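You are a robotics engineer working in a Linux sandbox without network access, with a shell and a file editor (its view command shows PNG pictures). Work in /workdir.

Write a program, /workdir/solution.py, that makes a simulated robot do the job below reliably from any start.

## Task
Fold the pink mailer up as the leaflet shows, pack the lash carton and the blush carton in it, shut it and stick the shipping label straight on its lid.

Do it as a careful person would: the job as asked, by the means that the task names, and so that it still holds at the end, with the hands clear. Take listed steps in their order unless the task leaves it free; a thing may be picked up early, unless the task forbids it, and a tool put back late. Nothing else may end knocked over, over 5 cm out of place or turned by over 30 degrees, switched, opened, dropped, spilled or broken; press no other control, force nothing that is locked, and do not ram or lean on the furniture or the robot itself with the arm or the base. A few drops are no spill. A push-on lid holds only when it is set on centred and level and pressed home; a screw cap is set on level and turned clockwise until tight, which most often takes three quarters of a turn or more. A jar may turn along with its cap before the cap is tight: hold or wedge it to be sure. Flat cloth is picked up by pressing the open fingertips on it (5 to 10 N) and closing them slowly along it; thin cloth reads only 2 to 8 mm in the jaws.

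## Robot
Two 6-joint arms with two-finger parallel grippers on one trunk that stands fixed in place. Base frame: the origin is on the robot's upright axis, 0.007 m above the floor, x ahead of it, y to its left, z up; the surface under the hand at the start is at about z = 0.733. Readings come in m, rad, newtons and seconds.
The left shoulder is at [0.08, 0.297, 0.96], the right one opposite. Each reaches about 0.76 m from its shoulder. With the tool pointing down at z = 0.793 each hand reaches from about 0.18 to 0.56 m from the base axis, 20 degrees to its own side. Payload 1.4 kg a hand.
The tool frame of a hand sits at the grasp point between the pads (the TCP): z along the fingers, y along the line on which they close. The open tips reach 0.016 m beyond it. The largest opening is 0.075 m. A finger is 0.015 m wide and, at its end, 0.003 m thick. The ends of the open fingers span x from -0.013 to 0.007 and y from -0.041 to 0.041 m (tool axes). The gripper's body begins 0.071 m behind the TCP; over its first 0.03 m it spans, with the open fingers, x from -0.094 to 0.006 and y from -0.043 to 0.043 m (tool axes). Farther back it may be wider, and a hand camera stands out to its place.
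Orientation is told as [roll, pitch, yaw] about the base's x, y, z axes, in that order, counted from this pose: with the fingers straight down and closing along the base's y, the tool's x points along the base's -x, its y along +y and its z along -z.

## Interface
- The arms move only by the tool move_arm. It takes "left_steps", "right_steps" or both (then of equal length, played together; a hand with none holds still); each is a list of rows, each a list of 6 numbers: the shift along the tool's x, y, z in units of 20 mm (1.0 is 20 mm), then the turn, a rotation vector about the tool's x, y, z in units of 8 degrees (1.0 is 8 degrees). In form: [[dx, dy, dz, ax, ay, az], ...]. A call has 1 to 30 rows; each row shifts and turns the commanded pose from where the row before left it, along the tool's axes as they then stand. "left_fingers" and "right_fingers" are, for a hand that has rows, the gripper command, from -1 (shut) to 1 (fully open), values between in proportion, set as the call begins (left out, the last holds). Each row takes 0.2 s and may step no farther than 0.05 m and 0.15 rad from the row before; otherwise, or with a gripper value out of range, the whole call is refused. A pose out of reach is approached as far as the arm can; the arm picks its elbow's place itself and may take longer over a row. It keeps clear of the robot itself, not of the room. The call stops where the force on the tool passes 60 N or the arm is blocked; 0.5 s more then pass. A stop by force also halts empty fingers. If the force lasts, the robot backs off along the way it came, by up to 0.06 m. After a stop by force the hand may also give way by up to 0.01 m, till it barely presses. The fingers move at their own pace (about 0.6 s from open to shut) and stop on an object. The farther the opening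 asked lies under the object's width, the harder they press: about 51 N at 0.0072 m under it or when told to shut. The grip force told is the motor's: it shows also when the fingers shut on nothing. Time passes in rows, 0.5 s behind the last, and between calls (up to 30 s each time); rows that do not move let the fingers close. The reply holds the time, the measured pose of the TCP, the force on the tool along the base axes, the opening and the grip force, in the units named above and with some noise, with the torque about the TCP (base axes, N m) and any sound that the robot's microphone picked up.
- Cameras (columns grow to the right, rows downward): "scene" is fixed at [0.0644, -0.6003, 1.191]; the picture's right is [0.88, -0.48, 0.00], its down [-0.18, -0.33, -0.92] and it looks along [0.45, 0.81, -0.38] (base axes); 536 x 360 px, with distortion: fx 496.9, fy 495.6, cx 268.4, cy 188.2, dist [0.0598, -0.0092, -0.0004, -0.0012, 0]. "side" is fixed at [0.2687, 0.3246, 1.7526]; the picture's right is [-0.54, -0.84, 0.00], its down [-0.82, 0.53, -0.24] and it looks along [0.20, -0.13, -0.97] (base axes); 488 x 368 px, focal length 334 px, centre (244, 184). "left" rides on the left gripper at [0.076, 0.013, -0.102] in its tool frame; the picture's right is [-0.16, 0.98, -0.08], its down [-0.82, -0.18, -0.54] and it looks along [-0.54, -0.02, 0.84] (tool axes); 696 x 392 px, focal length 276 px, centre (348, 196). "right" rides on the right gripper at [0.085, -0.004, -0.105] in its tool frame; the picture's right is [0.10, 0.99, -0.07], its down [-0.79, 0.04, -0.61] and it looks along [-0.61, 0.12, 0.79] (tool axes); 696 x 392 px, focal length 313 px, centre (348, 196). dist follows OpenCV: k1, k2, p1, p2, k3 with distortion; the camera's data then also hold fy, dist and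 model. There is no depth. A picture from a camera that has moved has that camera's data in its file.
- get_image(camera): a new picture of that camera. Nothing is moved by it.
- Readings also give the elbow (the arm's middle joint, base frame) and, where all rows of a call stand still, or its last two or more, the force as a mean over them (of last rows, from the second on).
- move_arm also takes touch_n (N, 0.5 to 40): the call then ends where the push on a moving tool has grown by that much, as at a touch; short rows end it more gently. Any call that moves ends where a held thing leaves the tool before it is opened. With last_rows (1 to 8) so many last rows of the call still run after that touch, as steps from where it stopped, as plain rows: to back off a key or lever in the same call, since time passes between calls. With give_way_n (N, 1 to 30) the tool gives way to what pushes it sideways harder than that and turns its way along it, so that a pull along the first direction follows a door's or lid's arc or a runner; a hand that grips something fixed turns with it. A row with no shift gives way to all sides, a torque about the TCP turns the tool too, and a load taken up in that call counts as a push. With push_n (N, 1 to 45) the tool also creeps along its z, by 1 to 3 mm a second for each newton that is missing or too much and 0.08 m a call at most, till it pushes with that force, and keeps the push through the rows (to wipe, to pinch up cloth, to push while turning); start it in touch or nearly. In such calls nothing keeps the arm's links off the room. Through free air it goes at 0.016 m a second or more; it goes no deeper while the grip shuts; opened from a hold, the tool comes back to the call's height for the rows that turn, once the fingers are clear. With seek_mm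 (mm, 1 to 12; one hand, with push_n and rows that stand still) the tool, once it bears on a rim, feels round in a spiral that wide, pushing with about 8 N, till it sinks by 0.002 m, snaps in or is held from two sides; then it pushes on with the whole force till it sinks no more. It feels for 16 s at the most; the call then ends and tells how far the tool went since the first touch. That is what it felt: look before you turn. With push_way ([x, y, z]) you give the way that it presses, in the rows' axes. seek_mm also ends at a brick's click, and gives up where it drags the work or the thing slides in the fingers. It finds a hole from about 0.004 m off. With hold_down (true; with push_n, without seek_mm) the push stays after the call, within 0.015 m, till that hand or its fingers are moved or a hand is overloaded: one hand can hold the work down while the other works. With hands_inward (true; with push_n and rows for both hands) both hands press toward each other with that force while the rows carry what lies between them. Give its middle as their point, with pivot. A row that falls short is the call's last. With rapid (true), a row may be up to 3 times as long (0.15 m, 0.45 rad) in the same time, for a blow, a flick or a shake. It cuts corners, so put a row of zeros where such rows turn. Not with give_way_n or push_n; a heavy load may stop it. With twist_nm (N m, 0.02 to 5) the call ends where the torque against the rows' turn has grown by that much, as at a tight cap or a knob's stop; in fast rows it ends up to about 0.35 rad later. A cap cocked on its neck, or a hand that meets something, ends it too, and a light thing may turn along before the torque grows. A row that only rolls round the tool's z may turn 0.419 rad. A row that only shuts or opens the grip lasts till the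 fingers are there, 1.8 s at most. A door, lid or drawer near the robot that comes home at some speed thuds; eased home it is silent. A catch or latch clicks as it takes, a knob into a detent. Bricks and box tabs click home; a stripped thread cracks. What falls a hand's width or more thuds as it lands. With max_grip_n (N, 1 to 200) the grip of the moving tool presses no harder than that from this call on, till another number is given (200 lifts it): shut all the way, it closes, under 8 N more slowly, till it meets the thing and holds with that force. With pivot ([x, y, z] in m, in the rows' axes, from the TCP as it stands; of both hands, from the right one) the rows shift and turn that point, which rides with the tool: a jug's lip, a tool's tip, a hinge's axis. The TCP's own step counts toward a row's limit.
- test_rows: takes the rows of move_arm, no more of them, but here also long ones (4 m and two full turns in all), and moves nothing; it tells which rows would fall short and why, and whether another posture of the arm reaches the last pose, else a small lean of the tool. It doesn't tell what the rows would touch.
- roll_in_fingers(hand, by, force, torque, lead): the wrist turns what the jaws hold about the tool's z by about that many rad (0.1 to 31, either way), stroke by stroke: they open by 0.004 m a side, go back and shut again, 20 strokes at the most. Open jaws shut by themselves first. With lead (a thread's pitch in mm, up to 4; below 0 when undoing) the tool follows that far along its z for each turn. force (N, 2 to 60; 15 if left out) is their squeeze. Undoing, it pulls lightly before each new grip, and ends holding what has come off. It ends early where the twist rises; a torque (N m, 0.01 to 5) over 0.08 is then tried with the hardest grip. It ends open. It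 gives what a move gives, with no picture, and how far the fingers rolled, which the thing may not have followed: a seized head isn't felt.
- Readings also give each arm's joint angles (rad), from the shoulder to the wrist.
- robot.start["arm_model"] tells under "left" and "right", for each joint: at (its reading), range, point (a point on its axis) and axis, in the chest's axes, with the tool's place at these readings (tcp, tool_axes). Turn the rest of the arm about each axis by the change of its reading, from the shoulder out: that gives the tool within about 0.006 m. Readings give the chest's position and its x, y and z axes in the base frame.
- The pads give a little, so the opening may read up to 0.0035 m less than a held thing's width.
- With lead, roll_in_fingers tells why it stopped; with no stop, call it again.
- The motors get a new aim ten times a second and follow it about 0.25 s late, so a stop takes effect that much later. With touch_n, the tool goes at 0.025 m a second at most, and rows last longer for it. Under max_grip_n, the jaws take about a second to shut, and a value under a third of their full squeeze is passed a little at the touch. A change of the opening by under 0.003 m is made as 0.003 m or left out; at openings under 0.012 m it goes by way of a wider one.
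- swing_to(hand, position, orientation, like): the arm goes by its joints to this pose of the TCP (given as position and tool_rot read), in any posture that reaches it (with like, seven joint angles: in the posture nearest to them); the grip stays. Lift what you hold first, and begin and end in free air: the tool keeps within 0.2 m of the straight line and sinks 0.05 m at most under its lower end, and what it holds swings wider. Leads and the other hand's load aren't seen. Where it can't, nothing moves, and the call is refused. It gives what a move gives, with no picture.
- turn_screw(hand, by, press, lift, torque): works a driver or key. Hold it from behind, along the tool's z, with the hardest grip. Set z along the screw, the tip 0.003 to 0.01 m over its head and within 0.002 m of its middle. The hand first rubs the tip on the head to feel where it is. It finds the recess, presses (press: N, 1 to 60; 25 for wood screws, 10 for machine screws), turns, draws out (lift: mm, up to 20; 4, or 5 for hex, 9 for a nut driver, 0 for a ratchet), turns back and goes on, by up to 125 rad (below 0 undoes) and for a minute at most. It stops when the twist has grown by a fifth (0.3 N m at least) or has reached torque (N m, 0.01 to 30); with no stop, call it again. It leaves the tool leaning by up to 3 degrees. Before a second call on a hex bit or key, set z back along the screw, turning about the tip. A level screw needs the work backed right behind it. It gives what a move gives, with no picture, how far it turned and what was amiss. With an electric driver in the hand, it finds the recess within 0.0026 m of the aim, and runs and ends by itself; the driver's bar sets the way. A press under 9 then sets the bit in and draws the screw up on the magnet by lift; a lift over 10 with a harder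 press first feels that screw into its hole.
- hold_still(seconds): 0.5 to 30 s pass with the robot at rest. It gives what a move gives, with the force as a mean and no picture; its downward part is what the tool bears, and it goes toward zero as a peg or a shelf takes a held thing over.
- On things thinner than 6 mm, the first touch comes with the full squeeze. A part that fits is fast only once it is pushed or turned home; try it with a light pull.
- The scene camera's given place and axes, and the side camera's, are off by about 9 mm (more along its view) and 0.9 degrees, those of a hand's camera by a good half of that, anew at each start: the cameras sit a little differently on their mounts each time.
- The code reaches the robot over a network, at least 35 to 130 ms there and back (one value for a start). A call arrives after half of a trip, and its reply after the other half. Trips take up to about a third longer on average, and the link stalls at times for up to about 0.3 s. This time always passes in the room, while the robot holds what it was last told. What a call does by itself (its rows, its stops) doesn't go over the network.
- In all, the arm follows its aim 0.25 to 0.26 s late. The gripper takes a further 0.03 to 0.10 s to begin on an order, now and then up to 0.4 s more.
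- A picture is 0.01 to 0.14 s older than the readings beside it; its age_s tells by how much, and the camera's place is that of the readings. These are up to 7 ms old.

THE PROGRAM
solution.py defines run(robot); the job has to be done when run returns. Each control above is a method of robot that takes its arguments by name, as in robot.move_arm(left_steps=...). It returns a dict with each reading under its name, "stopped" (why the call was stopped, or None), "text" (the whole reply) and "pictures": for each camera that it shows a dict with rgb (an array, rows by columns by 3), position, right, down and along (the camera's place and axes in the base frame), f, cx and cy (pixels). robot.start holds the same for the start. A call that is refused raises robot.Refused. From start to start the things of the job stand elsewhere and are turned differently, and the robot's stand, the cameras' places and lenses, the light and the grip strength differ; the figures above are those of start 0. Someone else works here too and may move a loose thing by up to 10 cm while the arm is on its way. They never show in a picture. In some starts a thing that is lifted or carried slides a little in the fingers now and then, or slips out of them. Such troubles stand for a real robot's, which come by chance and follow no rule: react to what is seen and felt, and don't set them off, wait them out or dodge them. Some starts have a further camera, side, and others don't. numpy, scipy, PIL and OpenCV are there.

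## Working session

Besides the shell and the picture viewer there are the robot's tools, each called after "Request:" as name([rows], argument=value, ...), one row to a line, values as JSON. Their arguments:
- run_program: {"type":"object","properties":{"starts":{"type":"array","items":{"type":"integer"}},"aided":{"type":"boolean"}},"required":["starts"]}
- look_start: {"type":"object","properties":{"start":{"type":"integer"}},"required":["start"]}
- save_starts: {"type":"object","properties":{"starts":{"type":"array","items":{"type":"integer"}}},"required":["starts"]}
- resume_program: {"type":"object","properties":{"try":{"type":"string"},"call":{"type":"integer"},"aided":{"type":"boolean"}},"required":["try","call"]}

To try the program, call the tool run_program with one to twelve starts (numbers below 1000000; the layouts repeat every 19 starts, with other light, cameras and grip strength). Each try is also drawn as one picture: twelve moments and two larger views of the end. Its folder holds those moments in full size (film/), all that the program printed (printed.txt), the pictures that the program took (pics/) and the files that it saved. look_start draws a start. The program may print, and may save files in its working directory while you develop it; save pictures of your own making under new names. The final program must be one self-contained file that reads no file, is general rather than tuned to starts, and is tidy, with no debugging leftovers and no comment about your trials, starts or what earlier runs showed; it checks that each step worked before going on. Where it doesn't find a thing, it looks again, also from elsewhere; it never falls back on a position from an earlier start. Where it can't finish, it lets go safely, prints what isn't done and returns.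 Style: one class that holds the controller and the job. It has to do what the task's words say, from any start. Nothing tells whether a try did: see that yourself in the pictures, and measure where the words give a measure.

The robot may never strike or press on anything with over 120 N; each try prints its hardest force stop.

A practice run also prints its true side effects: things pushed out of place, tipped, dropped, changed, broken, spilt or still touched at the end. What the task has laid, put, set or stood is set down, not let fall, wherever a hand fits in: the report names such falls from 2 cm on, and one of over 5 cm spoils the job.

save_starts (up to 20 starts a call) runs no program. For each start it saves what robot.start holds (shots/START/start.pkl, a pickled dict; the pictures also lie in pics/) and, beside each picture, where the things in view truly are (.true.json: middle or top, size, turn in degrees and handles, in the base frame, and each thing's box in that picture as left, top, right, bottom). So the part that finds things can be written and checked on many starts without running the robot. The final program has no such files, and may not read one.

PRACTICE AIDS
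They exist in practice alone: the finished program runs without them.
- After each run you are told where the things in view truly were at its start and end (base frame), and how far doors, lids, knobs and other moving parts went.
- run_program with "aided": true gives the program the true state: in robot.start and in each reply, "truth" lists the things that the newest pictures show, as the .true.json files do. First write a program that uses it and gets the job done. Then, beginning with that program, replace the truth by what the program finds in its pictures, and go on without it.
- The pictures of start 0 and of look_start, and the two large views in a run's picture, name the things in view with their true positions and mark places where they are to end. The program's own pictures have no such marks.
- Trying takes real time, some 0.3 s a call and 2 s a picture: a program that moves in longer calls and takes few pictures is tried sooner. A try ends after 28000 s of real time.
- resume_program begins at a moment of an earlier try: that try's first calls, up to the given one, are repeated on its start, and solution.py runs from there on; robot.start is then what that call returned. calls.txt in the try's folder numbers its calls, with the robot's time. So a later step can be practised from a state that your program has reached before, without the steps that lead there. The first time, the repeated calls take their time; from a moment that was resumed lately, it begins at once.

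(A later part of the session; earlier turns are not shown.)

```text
truly, at the end (base frame, m): shipping label middle [0.426, 0.031, 0.798], turned -89.0 degrees; pink mailer left wall top middle [0.428, 0.123, 0.799], turned to 87.0 degrees (shut 90.0, open 0.0); pink mailer right wall top middle [0.43, -0.068, 0.799], turned to 86.3 degrees (shut 90.0, open 0.0); pink mailer left outer wall middle [0.428, 0.126, 0.768], turned to 89.6 degrees (shut 90.0, open 0.0); pink mailer left inner wall middle [0.428, 0.119, 0.768], turned to 92.4 degrees (shut 90.0, open 0.0); pink mailer right outer wall middle [0.43, -0.071, 0.768], turned to 89.6 degrees (shut 90.0, open 0.0); pink mailer right lid wing middle [0.431, -0.06, 0.773], turned to 89.1 degrees (shut 90.0, open 0.0); pink mailer right inner wall middle [0.43, -0.064, 0.768], turned to 93.1 degrees (shut 90.0, open 0.0); label feeder middle [0.463, -0.299, 0.772], turned -135.0 degrees; pink mailer lid middle [0.429, 0.027, 0.797], turned to 91.4 degrees (shut 90.0, open 0.0); pink mailer tuck flap middle [0.375, 0.027, 0.766], turned to 88.1 degrees (shut 90.0, open 0.0); pink mailer front wall middle [0.372, 0.027, 0.767], turned to 89.3 degrees (shut 90.0, open 0.0); pink mailer back wall middle [0.485, 0.028, 0.768], turned to 91.0 degrees (shut 90.0, open 0.0); mailer leaflet middle [0.823, -0.056, 0.867], turned -100.0 degrees
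truly, parts that move: pink mailer right wall top turns from 90 (shut) to 0 (open) degrees: 0 at the start, 0 to 97.7 on the way, 86.3 at the end; pink mailer front wall turns from 90 (shut) to 0 (open) degrees: 0 at the start, 0 to 124 on the way, 89.3 at the end; pink mailer right inner wall turns from 90 (shut) to 0 (open) degrees: 0 at the start, 0 to 109.1 on the way, 93.1 at the end; pink mailer right outer wall turns from 90 (shut) to 0 (open) degrees: -0 at the start, -0.8 to 90.4 on the way, 89.6 at the end; pink mailer left front ear turns from 90 (shut) to 0 (open) degrees: -0 at the start, -0 to 158.4 on the way, 89.5 at the end; pink mailer right front ear turns from 90 (shut) to 0 (open) degrees: -0 at the start, -1.8 to 166.8 on the way, 89.5 at the end; pink mailer right back ear turns from 90 (shut) to 0 (open) degrees: 0 at the start, -45 to 169 on the way, 89.5 at the end; pink mailer left outer wall turns from 90 (shut) to 0 (open) degrees: -0 at the start, -11.5 to 90.4 on the way, 89.6 at the end
The mailer is folded, packed, shut and labelled.

start 1086: the program ran to its end; ended at 797 s after 585 calls; force stops 0; side effects: none; picture: runs/148_start1086/film.png
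truly, at the start (base frame, m): pink mailer middle [0.447, 0.091, 0.732], turned -61.0 degrees; lash carton middle [0.367, 0.349, 0.739], turned -21.0 degrees; pink mailer inside top [0.45, 0.093, 0.733], turned -61.0 degrees; blush carton middle [0.655, 0.348, 0.739], turned 36.0 degrees; shipping label middle [0.482, -0.341, 0.805], turned -98.0 degrees; pink mailer front wall middle [0.37, 0.049, 0.732], turned to 0.0 degrees (shut 90.0, open 0.0); pink mailer right front ear middle [0.428, -0.055, 0.732], turned to -0.0 degrees (shut 90.0, open 0.0); pink mailer left front ear middle [0.313, 0.155, 0.732], turned to -0.0 degrees (shut 90.0, open 0.0); pink mailer right outer wall middle [0.509, -0.023, 0.732], turned to -0.0 degrees (shut 90.0, open 0.0); pink mailer right wall top middle [0.526, -0.053, 0.732], turned to 0.0 degrees (shut 90.0, open 0.0); pink mailer right inner wall middle [0.542, -0.083, 0.732], turned to 0.0 degrees (shut 90.0, open 0.0); pink mailer left outer wall middle [0.385, 0.206, 0.732], turned to -0.0 degrees (shut 90.0, open 0.0); pink mailer left wall top middle [0.368, 0.236, 0.732], turned to 0.0 degrees (shut 90.0, open 0.0); pink mailer left inner wall middle [0.352, 0.266, 0.732], turned to 0.0 degrees (shut 90.0, open 0.0); pink mailer back wall middle [0.524, 0.134, 0.732], turned to -0.0 degrees (shut 90.0, open 0.0); pink mailer right back ear middle [0.58, 0.028, 0.732], turned to 0.0 degrees (shut 90.0, open 0.0)
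truly, at the end (base frame, m): shipping label middle [0.445, 0.028, 0.794], turned -88.0 degrees; pink mailer left wall top middle [0.441, 0.123, 0.795], turned to 86.3 degrees (shut 90.0, open 0.0); pink mailer right wall top middle [0.447, -0.067, 0.795], turned to 86.4 degrees (shut 90.0, open 0.0); pink mailer left outer wall middle [0.44, 0.127, 0.763], turned to 89.6 degrees (shut 90.0, open 0.0); pink mailer left inner wall middle [0.441, 0.12, 0.764], turned to 93.0 degrees (shut 90.0, open 0.0); pink mailer right outer wall middle [0.447, -0.07, 0.763], turned to 89.6 degrees (shut 90.0, open 0.0); pink mailer right lid wing middle [0.448, -0.059, 0.769], turned to 89.1 degrees (shut 90.0, open 0.0); pink mailer right inner wall middle [0.447, -0.063, 0.764], turned to 92.9 degrees (shut 90.0, open 0.0); pink mailer lid middle [0.444, 0.028, 0.792], turned to 91.5 degrees (shut 90.0, open 0.0); label feeder middle [0.522, -0.346, 0.768], turned -98.0 degrees; pink mailer tuck flap middle [0.39, 0.026, 0.762], turned to 88.1 degrees (shut 90.0, open 0.0); pink mailer front wall middle [0.387, 0.026, 0.763], turned to 89.3 degrees (shut 90.0, open 0.0); pink mailer back wall middle [0.5, 0.03, 0.763], turned to 90.9 degrees (shut 90.0, open 0.0)
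truly, parts that move: pink mailer front wall turns from 90 (shut) to 0 (open) degrees: 0 at the start, 0 to 124.1 on the way, 89.3 at the end; pink mailer right front ear turns from 90 (shut) to 0 (open) degrees: -0 at the start, -0.4 to 172 on the way, 89.5 at the end; pink mailer left front ear turns from 90 (shut) to 0 (open) degrees: -0 at the start, -0 to 159.5 on the way, 89.5 at the end; pink mailer right outer wall turns from 90 (shut) to 0 (open) degrees: -0 at the start, -2.2 to 90.4 on the way, 89.6 at the end; pink mailer right wall top turns from 90 (shut) to 0 (open) degrees: 0 at the start, 0 to 96.6 on the way, 86.4 at the end; pink mailer right inner wall turns from 90 (shut) to 0 (open) degrees: 0 at the start, 0 to 108.4 on the way, 92.9 at the end; pink mailer left outer wall turns from 90 (shut) to 0 (open) degrees: -0 at the start, -7 to 90.4 on the way, 89.6 at the end; pink mailer left wall top turns from 90 (shut) to 0 (open) degrees: 0 at the start, 0 to 99.1 on the way, 86.3 at the end
The mailer is folded, packed, shut and labelled.

start 1087: the program ran to its end; ended at 805 s after 573 calls; force stops 0; side effects: none; picture: runs/148_start1087/film.png
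truly, at the start (base frame, m): pink mailer middle [0.383, 0.061, 0.742], turned -61.0 degrees; lash carton middle [0.612, 0.334, 0.749], turned -119.0 degrees; pink mailer inside top [0.386, 0.063, 0.744], turned -61.0 degrees; blush carton middle [0.444, 0.355, 0.75], turned -107.0 degrees; shipping label middle [0.52, -0.219, 0.816], turned -123.0 degrees; pink mailer front wall middle [0.306, 0.019, 0.742], turned to 0.0 degrees (shut 90.0, open 0.0); pink mailer right front ear middle [0.365, -0.086, 0.742], turned to -0.0 degrees (shut 90.0, open 0.0); pink mailer left inner wall middle [0.286, 0.235, 0.742], turned to 0.0 degrees (shut 90.0, open 0.0); pink mailer left wall top middle [0.303, 0.205, 0.742], turned to 0.0 degrees (shut 90.0, open 0.0); pink mailer left outer wall middle [0.32, 0.175, 0.742], turned to -0.0 degrees (shut 90.0, open 0.0); pink mailer right outer wall middle [0.446, -0.053, 0.742], turned to -0.0 degrees (shut 90.0, open 0.0); pink mailer left front ear middle [0.249, 0.124, 0.742], turned to -0.0 degrees (shut 90.0, open 0.0); pink mailer left back ear middle [0.4, 0.208, 0.742], turned to 0.0 degrees (shut 90.0, open 0.0); pink mailer right wall top middle [0.463, -0.083, 0.742], turned to 0.0 degrees (shut 90.0, open 0.0); pink mailer right inner wall middle [0.479, -0.113, 0.742], turned to 0.0 degrees (shut 90.0, open 0.0); pink mailer left lid wing middle [0.482, 0.242, 0.742], turned to 0.0 degrees (shut 90.0, open 0.0)
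truly, at the end (base frame, m): shipping label middle [0.447, 0.065, 0.805], turned -89.0 degrees; pink mailer left wall top middle [0.448, 0.161, 0.806], turned to 86.7 degrees (shut 90.0, open 0.0); pink mailer right wall top middle [0.451, -0.03, 0.806], turned to 88.1 degrees (shut 90.0, open 0.0); pink mailer left outer wall middle [0.447, 0.164, 0.774], turned to 89.6 degrees (shut 90.0, open 0.0); pink mailer right outer wall middle [0.451, -0.033, 0.774], turned to 89.6 degrees (shut 90.0, open 0.0); pink mailer left inner wall middle [0.448, 0.157, 0.775], turned to 92.6 degrees (shut 90.0, open 0.0); pink mailer right lid wing middle [0.452, -0.022, 0.78], turned to 89.1 degrees (shut 90.0, open 0.0); pink mailer right inner wall middle [0.451, -0.026, 0.775], turned to 91.3 degrees (shut 90.0, open 0.0); label feeder middle [0.553, -0.241, 0.778], turned -123.0 degrees; pink mailer lid middle [0.45, 0.066, 0.803], turned to 91.4 degrees (shut 90.0, open 0.0); pink mailer front wall middle [0.392, 0.065, 0.774], turned to 89.4 degrees (shut 90.0, open 0.0); pink mailer tuck flap middle [0.395, 0.065, 0.773], turned to 88.1 degrees (shut 90.0, open 0.0); pink mailer back wall middle [0.505, 0.067, 0.774], turned to 91.0 degrees (shut 90.0, open 0.0); mailer leaflet middle [0.796, 0.146, 0.874], turned -88.0 degrees; wax strip box middle [0.806, 0.46, 0.816], turned -48.0 degrees
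truly, parts that move: pink mailer front wall turns from 90 (shut) to 0 (open) degrees: 0 at the start, 0 to 123.8 on the way, 89.4 at the end; pink mailer right front ear turns from 90 (shut) to 0 (open) degrees: -0 at the start, -0 to 165.2 on the way, 89.5 at the end; pink mailer left inner wall turns from 90 (shut) to 0 (open) degrees: 0 at the start, 0 to 105.1 on the way, 92.6 at the end; pink mailer left wall top turns from 90 (shut) to 0 (open) degrees: 0 at the start, 0 to 99.5 on the way, 86.7 at the end; pink mailer left outer wall turns from 90 (shut) to 0 (open) degrees: -0 at the start, -8 to 90.4 on the way, 89.6 at the end; pink mailer right outer wall turns from 90 (shut) to 0 (open) degrees: -0 at the start, -1.5 to 90.4 on the way, 89.6 at the end; pink mailer left front ear turns from 90 (shut) to 0 (open) degrees: -0 at the start, -0 to 160.9 on the way, 89.5 at the end; pink mailer left back ear turns from 90 (shut) to 0 (open) degrees: 0 at the start, -35.3 to 172 on the way, 89.5 at the end
The mailer is folded, packed, shut and labelled.

start 1088: the program ran to its end; ended at 925 s after 656 calls; force stops 0; side effects: none; picture: runs/148_start1088/film.png
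truly, at the start (base frame, m): pink mailer middle [0.424, 0.062, 0.737], turned 134.0 degrees; lash carton middle [0.475, 0.383, 0.744], turned 7.0 degrees; pink mailer inside top [0.421, 0.06, 0.738], turned 134.0 degrees; blush carton middle [0.636, 0.342, 0.745], turned -109.0 degrees; shipping label middle [0.467, -0.302, 0.81], turned -67.0 degrees; pink mailer right wall top middle [0.308, 0.18, 0.737], turned to -0.0 degrees (shut 90.0, open 0.0); pink mailer right inner wall middle [0.284, 0.204, 0.737], turned to 0.0 degrees (shut 90.0, open 0.0); pink mailer lid middle [0.299, -0.06, 0.737], turned to -0.0 degrees (shut 90.0, open 0.0); pink mailer right outer wall middle [0.333, 0.155, 0.737], turned to -0.0 degrees (shut 90.0, open 0.0); pink mailer right lid wing middle [0.222, 0.019, 0.737], turned to 0.0 degrees (shut 90.0, open 0.0); pink mailer tuck flap middle [0.24, -0.118, 0.737], turned to -0.0 degrees (shut 90.0, open 0.0); pink mailer right back ear middle [0.278, 0.087, 0.737], turned to 0.0 degrees (shut 90.0, open 0.0); pink mailer back wall middle [0.361, 0.001, 0.737], turned to -0.0 degrees (shut 90.0, open 0.0); pink mailer right front ear middle [0.402, 0.209, 0.737], turned to -0.0 degrees (shut 90.0, open 0.0); pink mailer left lid wing middle [0.376, -0.139, 0.737], turned to 0.0 degrees (shut 90.0, open 0.0); pink mailer left back ear middle [0.446, -0.084, 0.737], turned to 0.0 degrees (shut 90.0, open 0.0)
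truly, at the end (base frame, m): shipping label middle [0.443, 0.018, 0.799], turned -91.0 degrees; pink mailer left wall top middle [0.445, 0.114, 0.8], turned to 87.2 degrees (shut 90.0, open 0.0); pink mailer right wall top middle [0.442, -0.076, 0.8], turned to 87.4 degrees (shut 90.0, open 0.0); pink mailer left outer wall middle [0.446, 0.118, 0.769], turned to 89.6 degrees (shut 90.0, open 0.0); pink mailer left inner wall middle [0.445, 0.11, 0.769], turned to 92.2 degrees (shut 90.0, open 0.0); pink mailer right outer wall middle [0.442, -0.08, 0.769], turned to 89.6 degrees (shut 90.0, open 0.0); pink mailer right lid wing middle [0.443, -0.068, 0.774], turned to 89.1 degrees (shut 90.0, open 0.0); pink mailer right inner wall middle [0.442, -0.072, 0.769], turned to 92.0 degrees (shut 90.0, open 0.0); label feeder middle [0.504, -0.286, 0.773], turned -67.0 degrees; pink mailer lid middle [0.444, 0.019, 0.797], turned to 91.5 degrees (shut 90.0, open 0.0); pink mailer tuck flap middle [0.39, 0.02, 0.767], turned to 88.1 degrees (shut 90.0, open 0.0); pink mailer front wall middle [0.387, 0.02, 0.768], turned to 89.3 degrees (shut 90.0, open 0.0); pink mailer back wall middle [0.5, 0.018, 0.768], turned to 90.9 degrees (shut 90.0, open 0.0); mailer leaflet middle [0.796, 0.034, 0.868], turned -91.0 degrees
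truly, parts that move: pink mailer right wall top turns from 90 (shut) to 0 (open) degrees: -0 at the start, -0 to 97.9 on the way, 87.4 at the end; pink mailer right inner wall turns from 90 (shut) to 0 (open) degrees: 0 at the start, 0 to 107.8 on the way, 92 at the end; pink mailer lid turns from 90 (shut) to 0 (open) degrees: -0 at the start, -68 to 91.5 on the way, 91.5 at the end; pink mailer right outer wall turns from 90 (shut) to 0 (open) degrees: -0 at the start, -1.4 to 90.4 on the way, 89.6 at the end; pink mailer right lid wing turns from 90 (shut) to 0 (open) degrees: 0 at the start, 0 to 160.4 on the way, 89.1 at the end; pink mailer tuck flap turns from 90 (shut) to 0 (open) degrees: -0 at the start, -0 to 119.4 on the way, 88.1 at the end; pink mailer right back ear turns from 90 (shut) to 0 (open) degrees: 0 at the start, -43.9 to 167.7 on the way, 89.5 at the end; pink mailer back wall turns from 90 (shut) to 0 (open) degrees: -0 at the start, -0 to 162 on the way, 90.9 at the end
The mailer is folded, packed, shut and labelled.

start 1089: the program ran to its end; ended at 905 s after 629 calls; force stops 0; side effects: none; picture: runs/148_start1089/film.png
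truly, at the start (base frame, m): pink mailer middle [0.543, -0.074, 0.745], turned 85.0 degrees; lash carton middle [0.442, 0.169, 0.751], turned 150.0 degrees; pink mailer inside top [0.539, -0.074, 0.746], turned 85.0 degrees; blush carton middle [0.713, 0.104, 0.752], turned -174.0 degrees; shipping label middle [0.279, -0.461, 0.818], turned -108.0 degrees; pink mailer left lid wing middle [0.359, -0.17, 0.745], turned to 0.0 degrees (shut 90.0, open 0.0); pink mailer left back ear middle [0.446, -0.187, 0.745], turned to 0.0 degrees (shut 90.0, open 0.0); pink mailer lid middle [0.369, -0.06, 0.745], turned to -0.0 degrees (shut 90.0, open 0.0); pink mailer tuck flap middle [0.286, -0.053, 0.745], turned to -0.0 degrees (shut 90.0, open 0.0); pink mailer back wall middle [0.455, -0.067, 0.745], turned to -0.0 degrees (shut 90.0, open 0.0); pink mailer left wall top middle [0.529, -0.239, 0.745], turned to 0.0 degrees (shut 90.0, open 0.0); pink mailer left outer wall middle [0.532, -0.204, 0.745], turned to -0.0 degrees (shut 90.0, open 0.0); pink mailer left inner wall middle [0.526, -0.273, 0.745], turned to 0.0 degrees (shut 90.0, open 0.0); label feeder middle [0.317, -0.473, 0.781], turned -108.0 degrees; pink mailer right lid wing middle [0.378, 0.05, 0.745], turned to 0.0 degrees (shut 90.0, open 0.0); pink mailer left front ear middle [0.619, -0.201, 0.745], turned to -0.0 degrees (shut 90.0, open 0.0)
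truly, at the end (base frame, m): shipping label middle [0.441, 0.021, 0.807], turned -64.0 degrees; pink mailer left wall top middle [0.407, 0.105, 0.808], turned to 86.1 degrees (shut 90.0, open 0.0); pink mailer right wall top middle [0.486, -0.068, 0.808], turned to 86.1 degrees (shut 90.0, open 0.0); pink mailer left outer wall middle [0.405, 0.108, 0.776], turned to 89.6 degrees (shut 90.0, open 0.0); pink mailer left lid wing middle [0.411, 0.098, 0.782], turned to 89.1 degrees (shut 90.0, open 0.0); pink mailer left inner wall middle [0.408, 0.102, 0.777], turned to 93.2 degrees (shut 90.0, open 0.0); pink mailer right outer wall middle [0.487, -0.071, 0.776], turned to 89.6 degrees (shut 90.0, open 0.0); pink mailer right lid wing middle [0.483, -0.06, 0.782], turned to 89.1 degrees (shut 90.0, open 0.0); pink mailer right inner wall middle [0.484, -0.065, 0.777], turned to 93.2 degrees (shut 90.0, open 0.0); pink mailer front wall middle [0.394, -0.005, 0.776], turned to 89.3 degrees (shut 90.0, open 0.0); pink mailer tuck flap middle [0.397, -0.004, 0.775], turned to 88.2 degrees (shut 90.0, open 0.0); pink mailer lid middle [0.446, 0.019, 0.805], turned to 91.4 degrees (shut 90.0, open 0.0); pink mailer back wall middle [0.497, 0.042, 0.776], turned to 91.0 degrees (shut 90.0, open 0.0); label feeder middle [0.318, -0.474, 0.781], turned -107.0 degrees; mailer leaflet middle [0.826, -0.167, 0.876], turned -104.0 degrees
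truly, parts that move: pink mailer left lid wing turns from 90 (shut) to 0 (open) degrees: 0 at the start, -0.1 to 161.9 on the way, 89.1 at the end; pink mailer left back ear turns from 90 (shut) to 0 (open) degrees: 0 at the start, -77 to 172 on the way, 89.5 at the end; pink mailer lid turns from 90 (shut) to 0 (open) degrees: -0 at the start, -68.7 to 91.5 on the way, 91.4 at the end; pink mailer tuck flap turns from 90 (shut) to 0 (open) degrees: -0 at the start, -0 to 118.5 on the way, 88.2 at the end; pink mailer back wall turns from 90 (shut) to 0 (open) degrees: -0 at the start, -0 to 161.9 on the way, 91 at the end; pink mailer left wall top turns from 90 (shut) to 0 (open) degrees: 0 at the start, 0 to 98.2 on the way, 86.1 at the end; pink mailer left outer wall turns from 90 (shut) to 0 (open) degrees: -0 at the start, -9.1 to 90.4 on the way, 89.6 at the end; pink mailer left inner wall turns from 90 (shut) to 0 (open) degrees: 0 at the start, -0.1 to 108.2 on the way, 93.2 at the end
The mailer is folded, packed, shut and labelled.

start 1090: the program ran to its end; ended at 846 s after 598 calls; force stops 0; side effects: none; picture: runs/148_start1090/film.png
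truly, at the start (base frame, m): pink mailer middle [0.438, 0.067, 0.744], turned -120.0 degrees; lash carton middle [0.371, 0.334, 0.751], turned 91.0 degrees; pink mailer inside top [0.442, 0.065, 0.745], turned -120.0 degrees; blush carton middle [0.466, 0.375, 0.751], turned -131.0 degrees; shipping label middle [0.464, -0.27, 0.817], turned -65.0 degrees; pink mailer right front ear middle [0.303, 0.007, 0.744], turned to -0.0 degrees (shut 90.0, open 0.0); pink mailer right wall top middle [0.356, -0.076, 0.744], turned to 0.0 degrees (shut 90.0, open 0.0); pink mailer right inner wall middle [0.339, -0.105, 0.744], turned to 0.0 degrees (shut 90.0, open 0.0); pink mailer right outer wall middle [0.373, -0.045, 0.744], turned to -0.0 degrees (shut 90.0, open 0.0); pink mailer front wall middle [0.362, 0.111, 0.744], turned to 0.0 degrees (shut 90.0, open 0.0); pink mailer right back ear middle [0.453, -0.08, 0.744], turned to 0.0 degrees (shut 90.0, open 0.0); pink mailer left front ear middle [0.423, 0.214, 0.744], turned to -0.0 degrees (shut 90.0, open 0.0); pink mailer back wall middle [0.515, 0.023, 0.744], turned to -0.0 degrees (shut 90.0, open 0.0); pink mailer left outer wall middle [0.503, 0.18, 0.744], turned to -0.0 degrees (shut 90.0, open 0.0); pink mailer right lid wing middle [0.534, -0.116, 0.744], turned to 0.0 degrees (shut 90.0, open 0.0); pink mailer left wall top middle [0.521, 0.21, 0.744], turned to 0.0 degrees (shut 90.0, open 0.0)
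truly, at the end (base frame, m): shipping label middle [0.443, 0.046, 0.806], turned -90.0 degrees; pink mailer right wall top middle [0.443, -0.05, 0.807], turned to 86.5 degrees (shut 90.0, open 0.0); pink mailer left wall top middle [0.445, 0.141, 0.807], turned to 87.1 degrees (shut 90.0, open 0.0); pink mailer right outer wall middle [0.443, -0.053, 0.775], turned to 89.6 degrees (shut 90.0, open 0.0); pink mailer left outer wall middle [0.445, 0.144, 0.775], turned to 89.6 degrees (shut 90.0, open 0.0); label feeder middle [0.501, -0.253, 0.78], turned -65.0 degrees; pink mailer right lid wing middle [0.444, -0.042, 0.781], turned to 89.1 degrees (shut 90.0, open 0.0); pink mailer right inner wall middle [0.443, -0.046, 0.776], turned to 92.9 degrees (shut 90.0, open 0.0); pink mailer left inner wall middle [0.445, 0.137, 0.776], turned to 92.2 degrees (shut 90.0, open 0.0); pink mailer lid middle [0.445, 0.045, 0.804], turned to 91.4 degrees (shut 90.0, open 0.0); pink mailer tuck flap middle [0.39, 0.046, 0.774], turned to 88.2 degrees (shut 90.0, open 0.0); pink mailer front wall middle [0.387, 0.046, 0.775], turned to 89.4 degrees (shut 90.0, open 0.0); pink mailer back wall middle [0.5, 0.045, 0.775], turned to 91.0 degrees (shut 90.0, open 0.0); mailer leaflet middle [0.839, 0.027, 0.875], turned -93.0 degrees
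truly, parts that move: pink mailer right front ear turns from 90 (shut) to 0 (open) degrees: -0 at the start, -0.4 to 165.2 on the way, 89.5 at the end; pink mailer right wall top turns from 90 (shut) to 0 (open) degrees: 0 at the start, 0 to 98 on the way, 86.5 at the end; pink mailer right inner wall turns from 90 (shut) to 0 (open) degrees: 0 at the start, 0 to 106.6 on the way, 92.9 at the end; pink mailer right outer wall turns from 90 (shut) to 0 (open) degrees: -0 at the start, -1.8 to 90.4 on the way, 89.6 at the end; pink mailer front wall turns from 90 (shut) to 0 (open) degrees: 0 at the start, 0 to 123.5 on the way, 89.4 at the end; pink mailer right back ear turns from 90 (shut) to 0 (open) degrees: 0 at the start, -44.8 to 170.2 on the way, 89.5 at the end; pink mailer left front ear turns from 90 (shut) to 0 (open) degrees: -0 at the start, -0 to 156.9 on the way, 89.5 at the end; pink mailer back wall turns from 90 (shut) to 0 (open) degrees: -0 at the start, -0 to 162.4 on the way, 91 at the end
The mailer is folded, packed, shut and labelled.

start 1091: the program ran to its end; ended at 990 s after 732 calls; force stops 0; side effects: none; picture: runs/148_start1091/film.png
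truly, at the start (base frame, m): pink mailer middle [0.439, 0.029, 0.739], turned -67.0 degrees; lash carton middle [0.352, 0.321, 0.745], turned -5.0 degrees; pink mailer inside top [0.443, 0.03, 0.74], turned -67.0 degrees; blush carton middle [0.463, 0.28, 0.747], turned 39.0 degrees; shipping label middle [0.562, -0.421, 0.812], turned -58.0 degrees; pink mailer left front ear middle [0.312, 0.105, 0.739], turned to -0.0 degrees (shut 90.0, open 0.0); pink mailer left wall top middle [0.374, 0.181, 0.739], turned to 0.0 degrees (shut 90.0, open 0.0); pink mailer left outer wall middle [0.388, 0.148, 0.739], turned to -0.0 degrees (shut 90.0, open 0.0); pink mailer left inner wall middle [0.361, 0.212, 0.739], turned to 0.0 degrees (shut 90.0, open 0.0); pink mailer right front ear middle [0.407, -0.115, 0.739], turned to -0.0 degrees (shut 90.0, open 0.0); pink mailer front wall middle [0.359, -0.006, 0.739], turned to 0.0 degrees (shut 90.0, open 0.0); pink mailer left back ear middle [0.472, 0.173, 0.739], turned to 0.0 degrees (shut 90.0, open 0.0); pink mailer right outer wall middle [0.49, -0.091, 0.739], turned to -0.0 degrees (shut 90.0, open 0.0); pink mailer right wall top middle [0.504, -0.123, 0.739], turned to 0.0 degrees (shut 90.0, open 0.0); pink mailer right inner wall middle [0.517, -0.154, 0.739], turned to 0.0 degrees (shut 90.0, open 0.0); pink mailer back wall middle [0.52, 0.064, 0.739], turned to -0.0 degrees (shut 90.0, open 0.0)
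truly, at the end (base frame, m): shipping label middle [0.434, 0.022, 0.801], turned -91.0 degrees; pink mailer left wall top middle [0.439, 0.119, 0.802], turned to 86.3 degrees (shut 90.0, open 0.0); pink mailer right wall top middle [0.435, -0.072, 0.802], turned to 86.0 degrees (shut 90.0, open 0.0); pink mailer left outer wall middle [0.439, 0.122, 0.77], turned to 89.6 degrees (shut 90.0, open 0.0); pink mailer left inner wall middle [0.439, 0.115, 0.771], turned to 93.1 degrees (shut 90.0, open 0.0); pink mailer right outer wall middle [0.435, -0.075, 0.77], turned to 89.6 degrees (shut 90.0, open 0.0); pink mailer right lid wing middle [0.437, -0.064, 0.776], turned to 89.1 degrees (shut 90.0, open 0.0); pink mailer right inner wall middle [0.435, -0.068, 0.771], turned to 93.3 degrees (shut 90.0, open 0.0); pink mailer lid middle [0.438, 0.023, 0.799], turned to 91.5 degrees (shut 90.0, open 0.0); pink mailer tuck flap middle [0.383, 0.024, 0.769], turned to 88.1 degrees (shut 90.0, open 0.0); pink mailer front wall middle [0.38, 0.025, 0.77], turned to 89.4 degrees (shut 90.0, open 0.0); pink mailer back wall middle [0.493, 0.022, 0.77], turned to 90.9 degrees (shut 90.0, open 0.0); label feeder middle [0.596, -0.399, 0.775], turned -58.0 degrees
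truly, parts that move: pink mailer left front ear turns from 90 (shut) to 0 (open) degrees: -0 at the start, -0 to 160.6 on the way, 89.5 at the end; pink mailer left wall top turns from 90 (shut) to 0 (open) degrees: 0 at the start, 0 to 98.9 on the way, 86.3 at the end; pink mailer left outer wall turns from 90 (shut) to 0 (open) degrees: -0 at the start, -7.8 to 90.4 on the way, 89.6 at the end; pink mailer left inner wall turns from 90 (shut) to 0 (open) degrees: 0 at the start, 0 to 109 on the way, 93.1 at the end; pink mailer right front ear turns from 90 (shut) to 0 (open) degrees: -0 at the start, -0.6 to 170.4 on the way, 89.5 at the end; pink mailer front wall turns from 90 (shut) to 0 (open) degrees: 0 at the start, 0 to 124.1 on the way, 89.4 at the end; pink mailer left back ear turns from 90 (shut) to 0 (open) degrees: 0 at the start, -76.5 to 172 on the way, 89.5 at the end; pink mailer right outer wall turns from 90 (shut) to 0 (open) degrees: -0 at the start, -1.3 to 90.4 on the way, 89.6 at the end
The mailer is folded, packed, shut and labelled.
```

```bash
cd /workdir && cmp solution.py runs/148_start1091/solution.py && echo "solution.py = tried file" && python3 - <<'E'
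import numpy as np,glob,cv2
D={1080:((.432,.03),-90,(.431,.031),(.431,.129),(.431,-.068)),
1081:((.448,.027),-90,(.451,.026),(.451,.125),(.449,-.072)),
1082:((.425,.021),-89,(.425,.023),(.425,.122),(.424,-.075)),
1083:((.442,.085),-89,(.443,.086),(.443,.185),(.442,-.012)),
1084:((.429,.022),-91,(.43,.023),(.432,.121),(.427,-.076)),
1085:((.426,.031),-89,(.429,.027),(.428,.126),(.43,-.071)),
1086:((.445,.028),-88,(.444,.028),(.44,.127),(.447,-.07)),
1087:((.447,.065),-89,(.45,.066),(.447,.164),(.451,-.033)),
1088:((.443,.018),-91,(.444,.019),(.446,.118),(.442,-.08)),
1089:((.441,.021),-64,(.446,.019),(.405,.108),(.487,-.071)),
1090:((.443,.046),-90,(.445,.045),(.445,.144),(.443,-.053)),
1091:((.434,.022),-91,(.438,.023),(.439,.122),(.435,-.075))}
T=[]
for s,(l,y,c,a,b) in D.items():
    d=np.subtract(b,a); print(s,'off mm',round(1e3*np.linalg.norm(np.subtract(l,c)),1),'skew',round(y-np.degrees(np.arctan2(d[1],d[0])),1))
    P=sorted(glob.glob(f'runs/148_start{s}/pics/*_left.png')); r=[]
    for f,box in ((P[-14],(90,10,400,250)),(P[-2],(90,10,400,250))):
        im=cv2.imread(f)[box[1]:box[3],box[0]:box[2]]; im=cv2.resize(im,(260,201)); cv2.putText(im,f'{s} '+f.split('/')[-1][:3],(3,14),0,.5,(255,0,0),1); r.append(im)
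    T.append(np.hstack(r))
cv2.imwrite('v/c148.png',np.vstack([np.hstack(T[i:i+3]) for i in range(0,12,3)]))
E
grep -nE "^class |^import|^from|print\(" solution.py; grep -niE "#.*(trial|start [0-9]|earlier|run [0-9]|debug|todo)" solution.py
```

```text
solution.py = tried file
1080 off mm 1.4 skew 0.0
1081 off mm 3.2 skew 0.6
1082 off mm 2.0 skew 1.3
1083 off mm 1.4 skew 1.3
1084 off mm 1.4 skew 0.5
1085 off mm 5.0 skew 0.4
1086 off mm 1.0 skew -0.0
1087 off mm 3.2 skew -0.2
1088 off mm 1.4 skew 0.2
1089 off mm 5.4 skew 1.4
1090 off mm 2.2 skew 0.6
1091 off mm 4.1 skew 0.2
8:import re
9:from contextlib import suppress
10:from functools import cache, partial
11:from itertools import product
13:import cv2
14:import numpy as np
15:from scipy import ndimage
16:from scipy.optimize import least_squares, minimize
17:from scipy.spatial.transform import Rotation
452:class MailerJob:
2225:                print(f"Trouble while {name}: {trouble}.")
2234:                print("Not done: " + ", ".join(list(stages)[index:]) + ".")
2236:        print("The mailer is folded, packed, shut and labelled.")
```

View /workdir/v/c148.png

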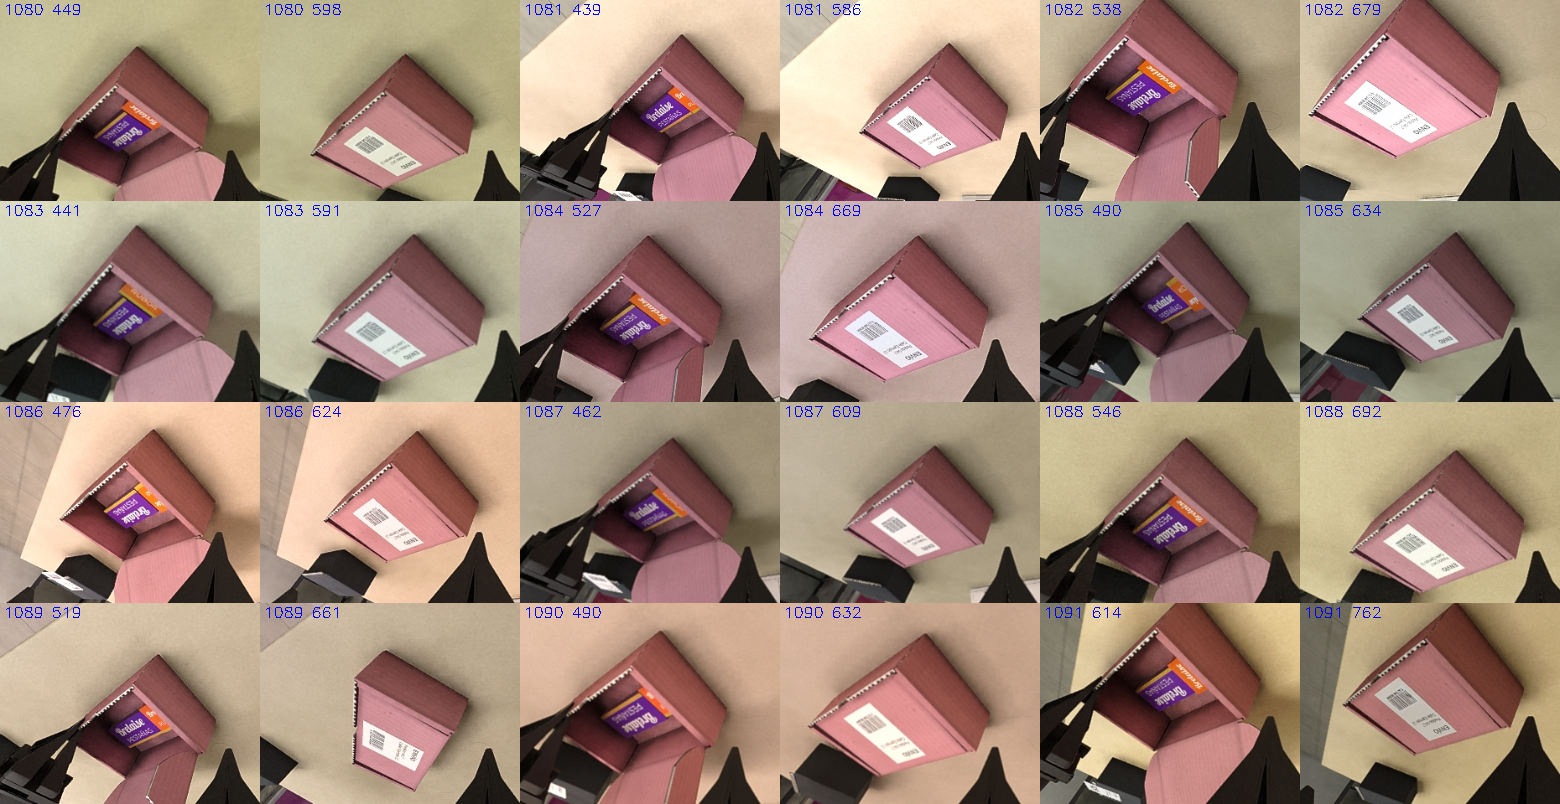

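View /workdir/runs/148_start1091/film.png

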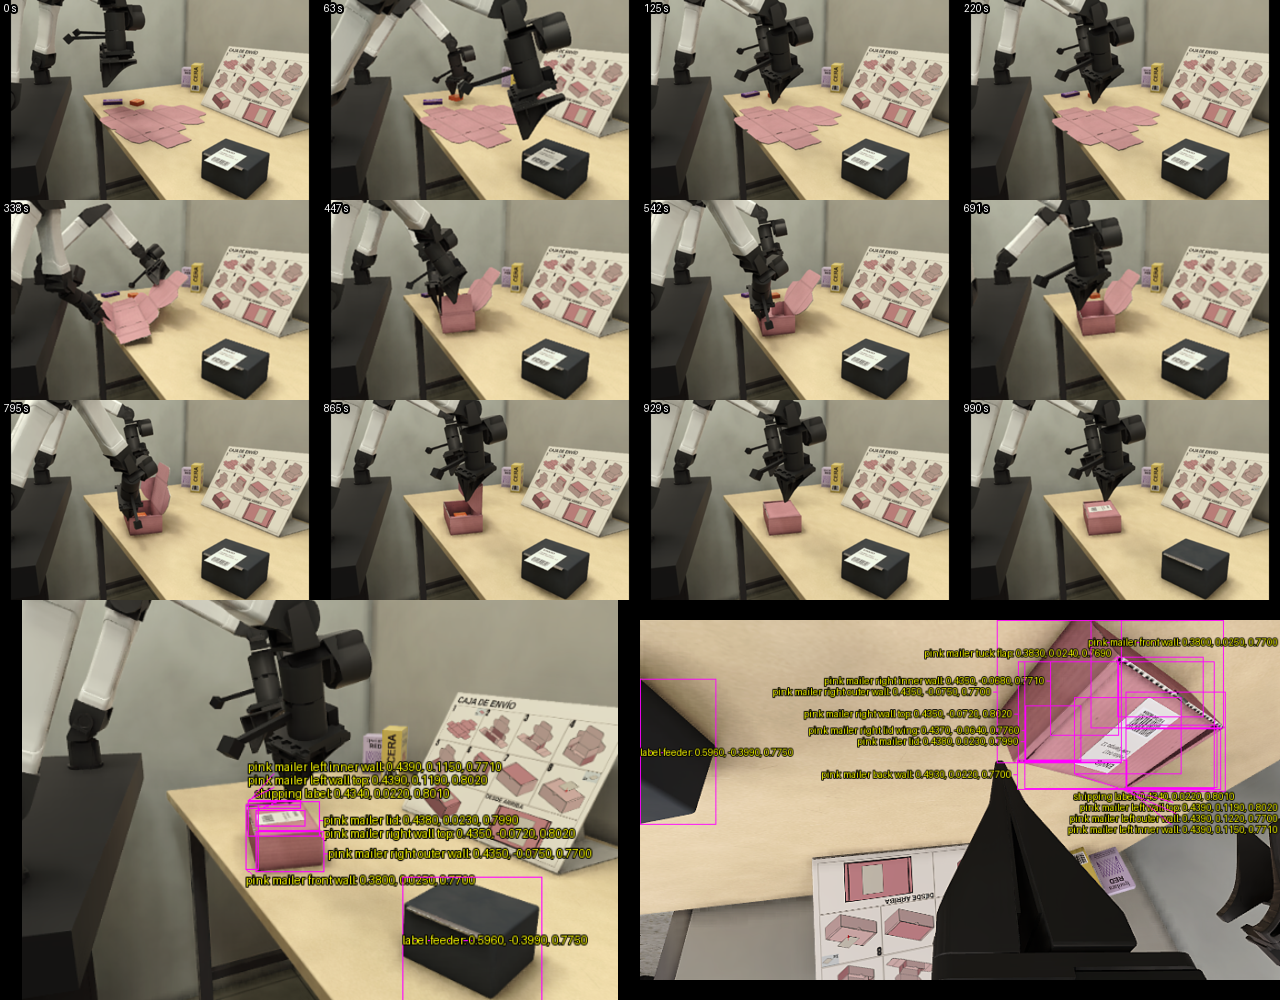

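```bash
cd /workdir && for f in $(grep -L "folded, packed, shut and labelled" runs/134_*/printed.txt runs/137_*/printed.txt); do echo $f; cut -c1-140 $f; done; grep -ni leaflet solution.py | cut -c1-160; cmp solution.py final_148.py && echo final-in-place
```

```text
runs/134_start1007/printed.txt
Trouble while shutting the lid: the tuck flap did not stay in.
Trouble while shutting the lid: the lid did not go down.
Trouble while shutting the lid: the lid did not go down.
Trouble while shutting the lid: the lid did not go down.
Not done: shutting the lid, sticking the label on.
runs/137_start1035/printed.txt
Trouble while shutting the lid: the tuck flap did not stay in.
Trouble while shutting the lid: the lid did not go down.
Trouble while shutting the lid: the lid did not go down.
Trouble while shutting the lid: the lid did not go down.
Not done: shutting the lid, sticking the label on.
runs/137_start1036/printed.txt
Trouble while shutting the lid: the right hand can't reach [482. 190. 861.].
Trouble while shutting the lid: the right hand can't reach [524. 127. 883.].
Trouble while shutting the lid: the right hand can't reach [524. 126. 883.].
Trouble while shutting the lid: the right hand can't reach [524. 126. 883.].
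Not done: shutting the lid, sticking the label on.
final-in-place
```

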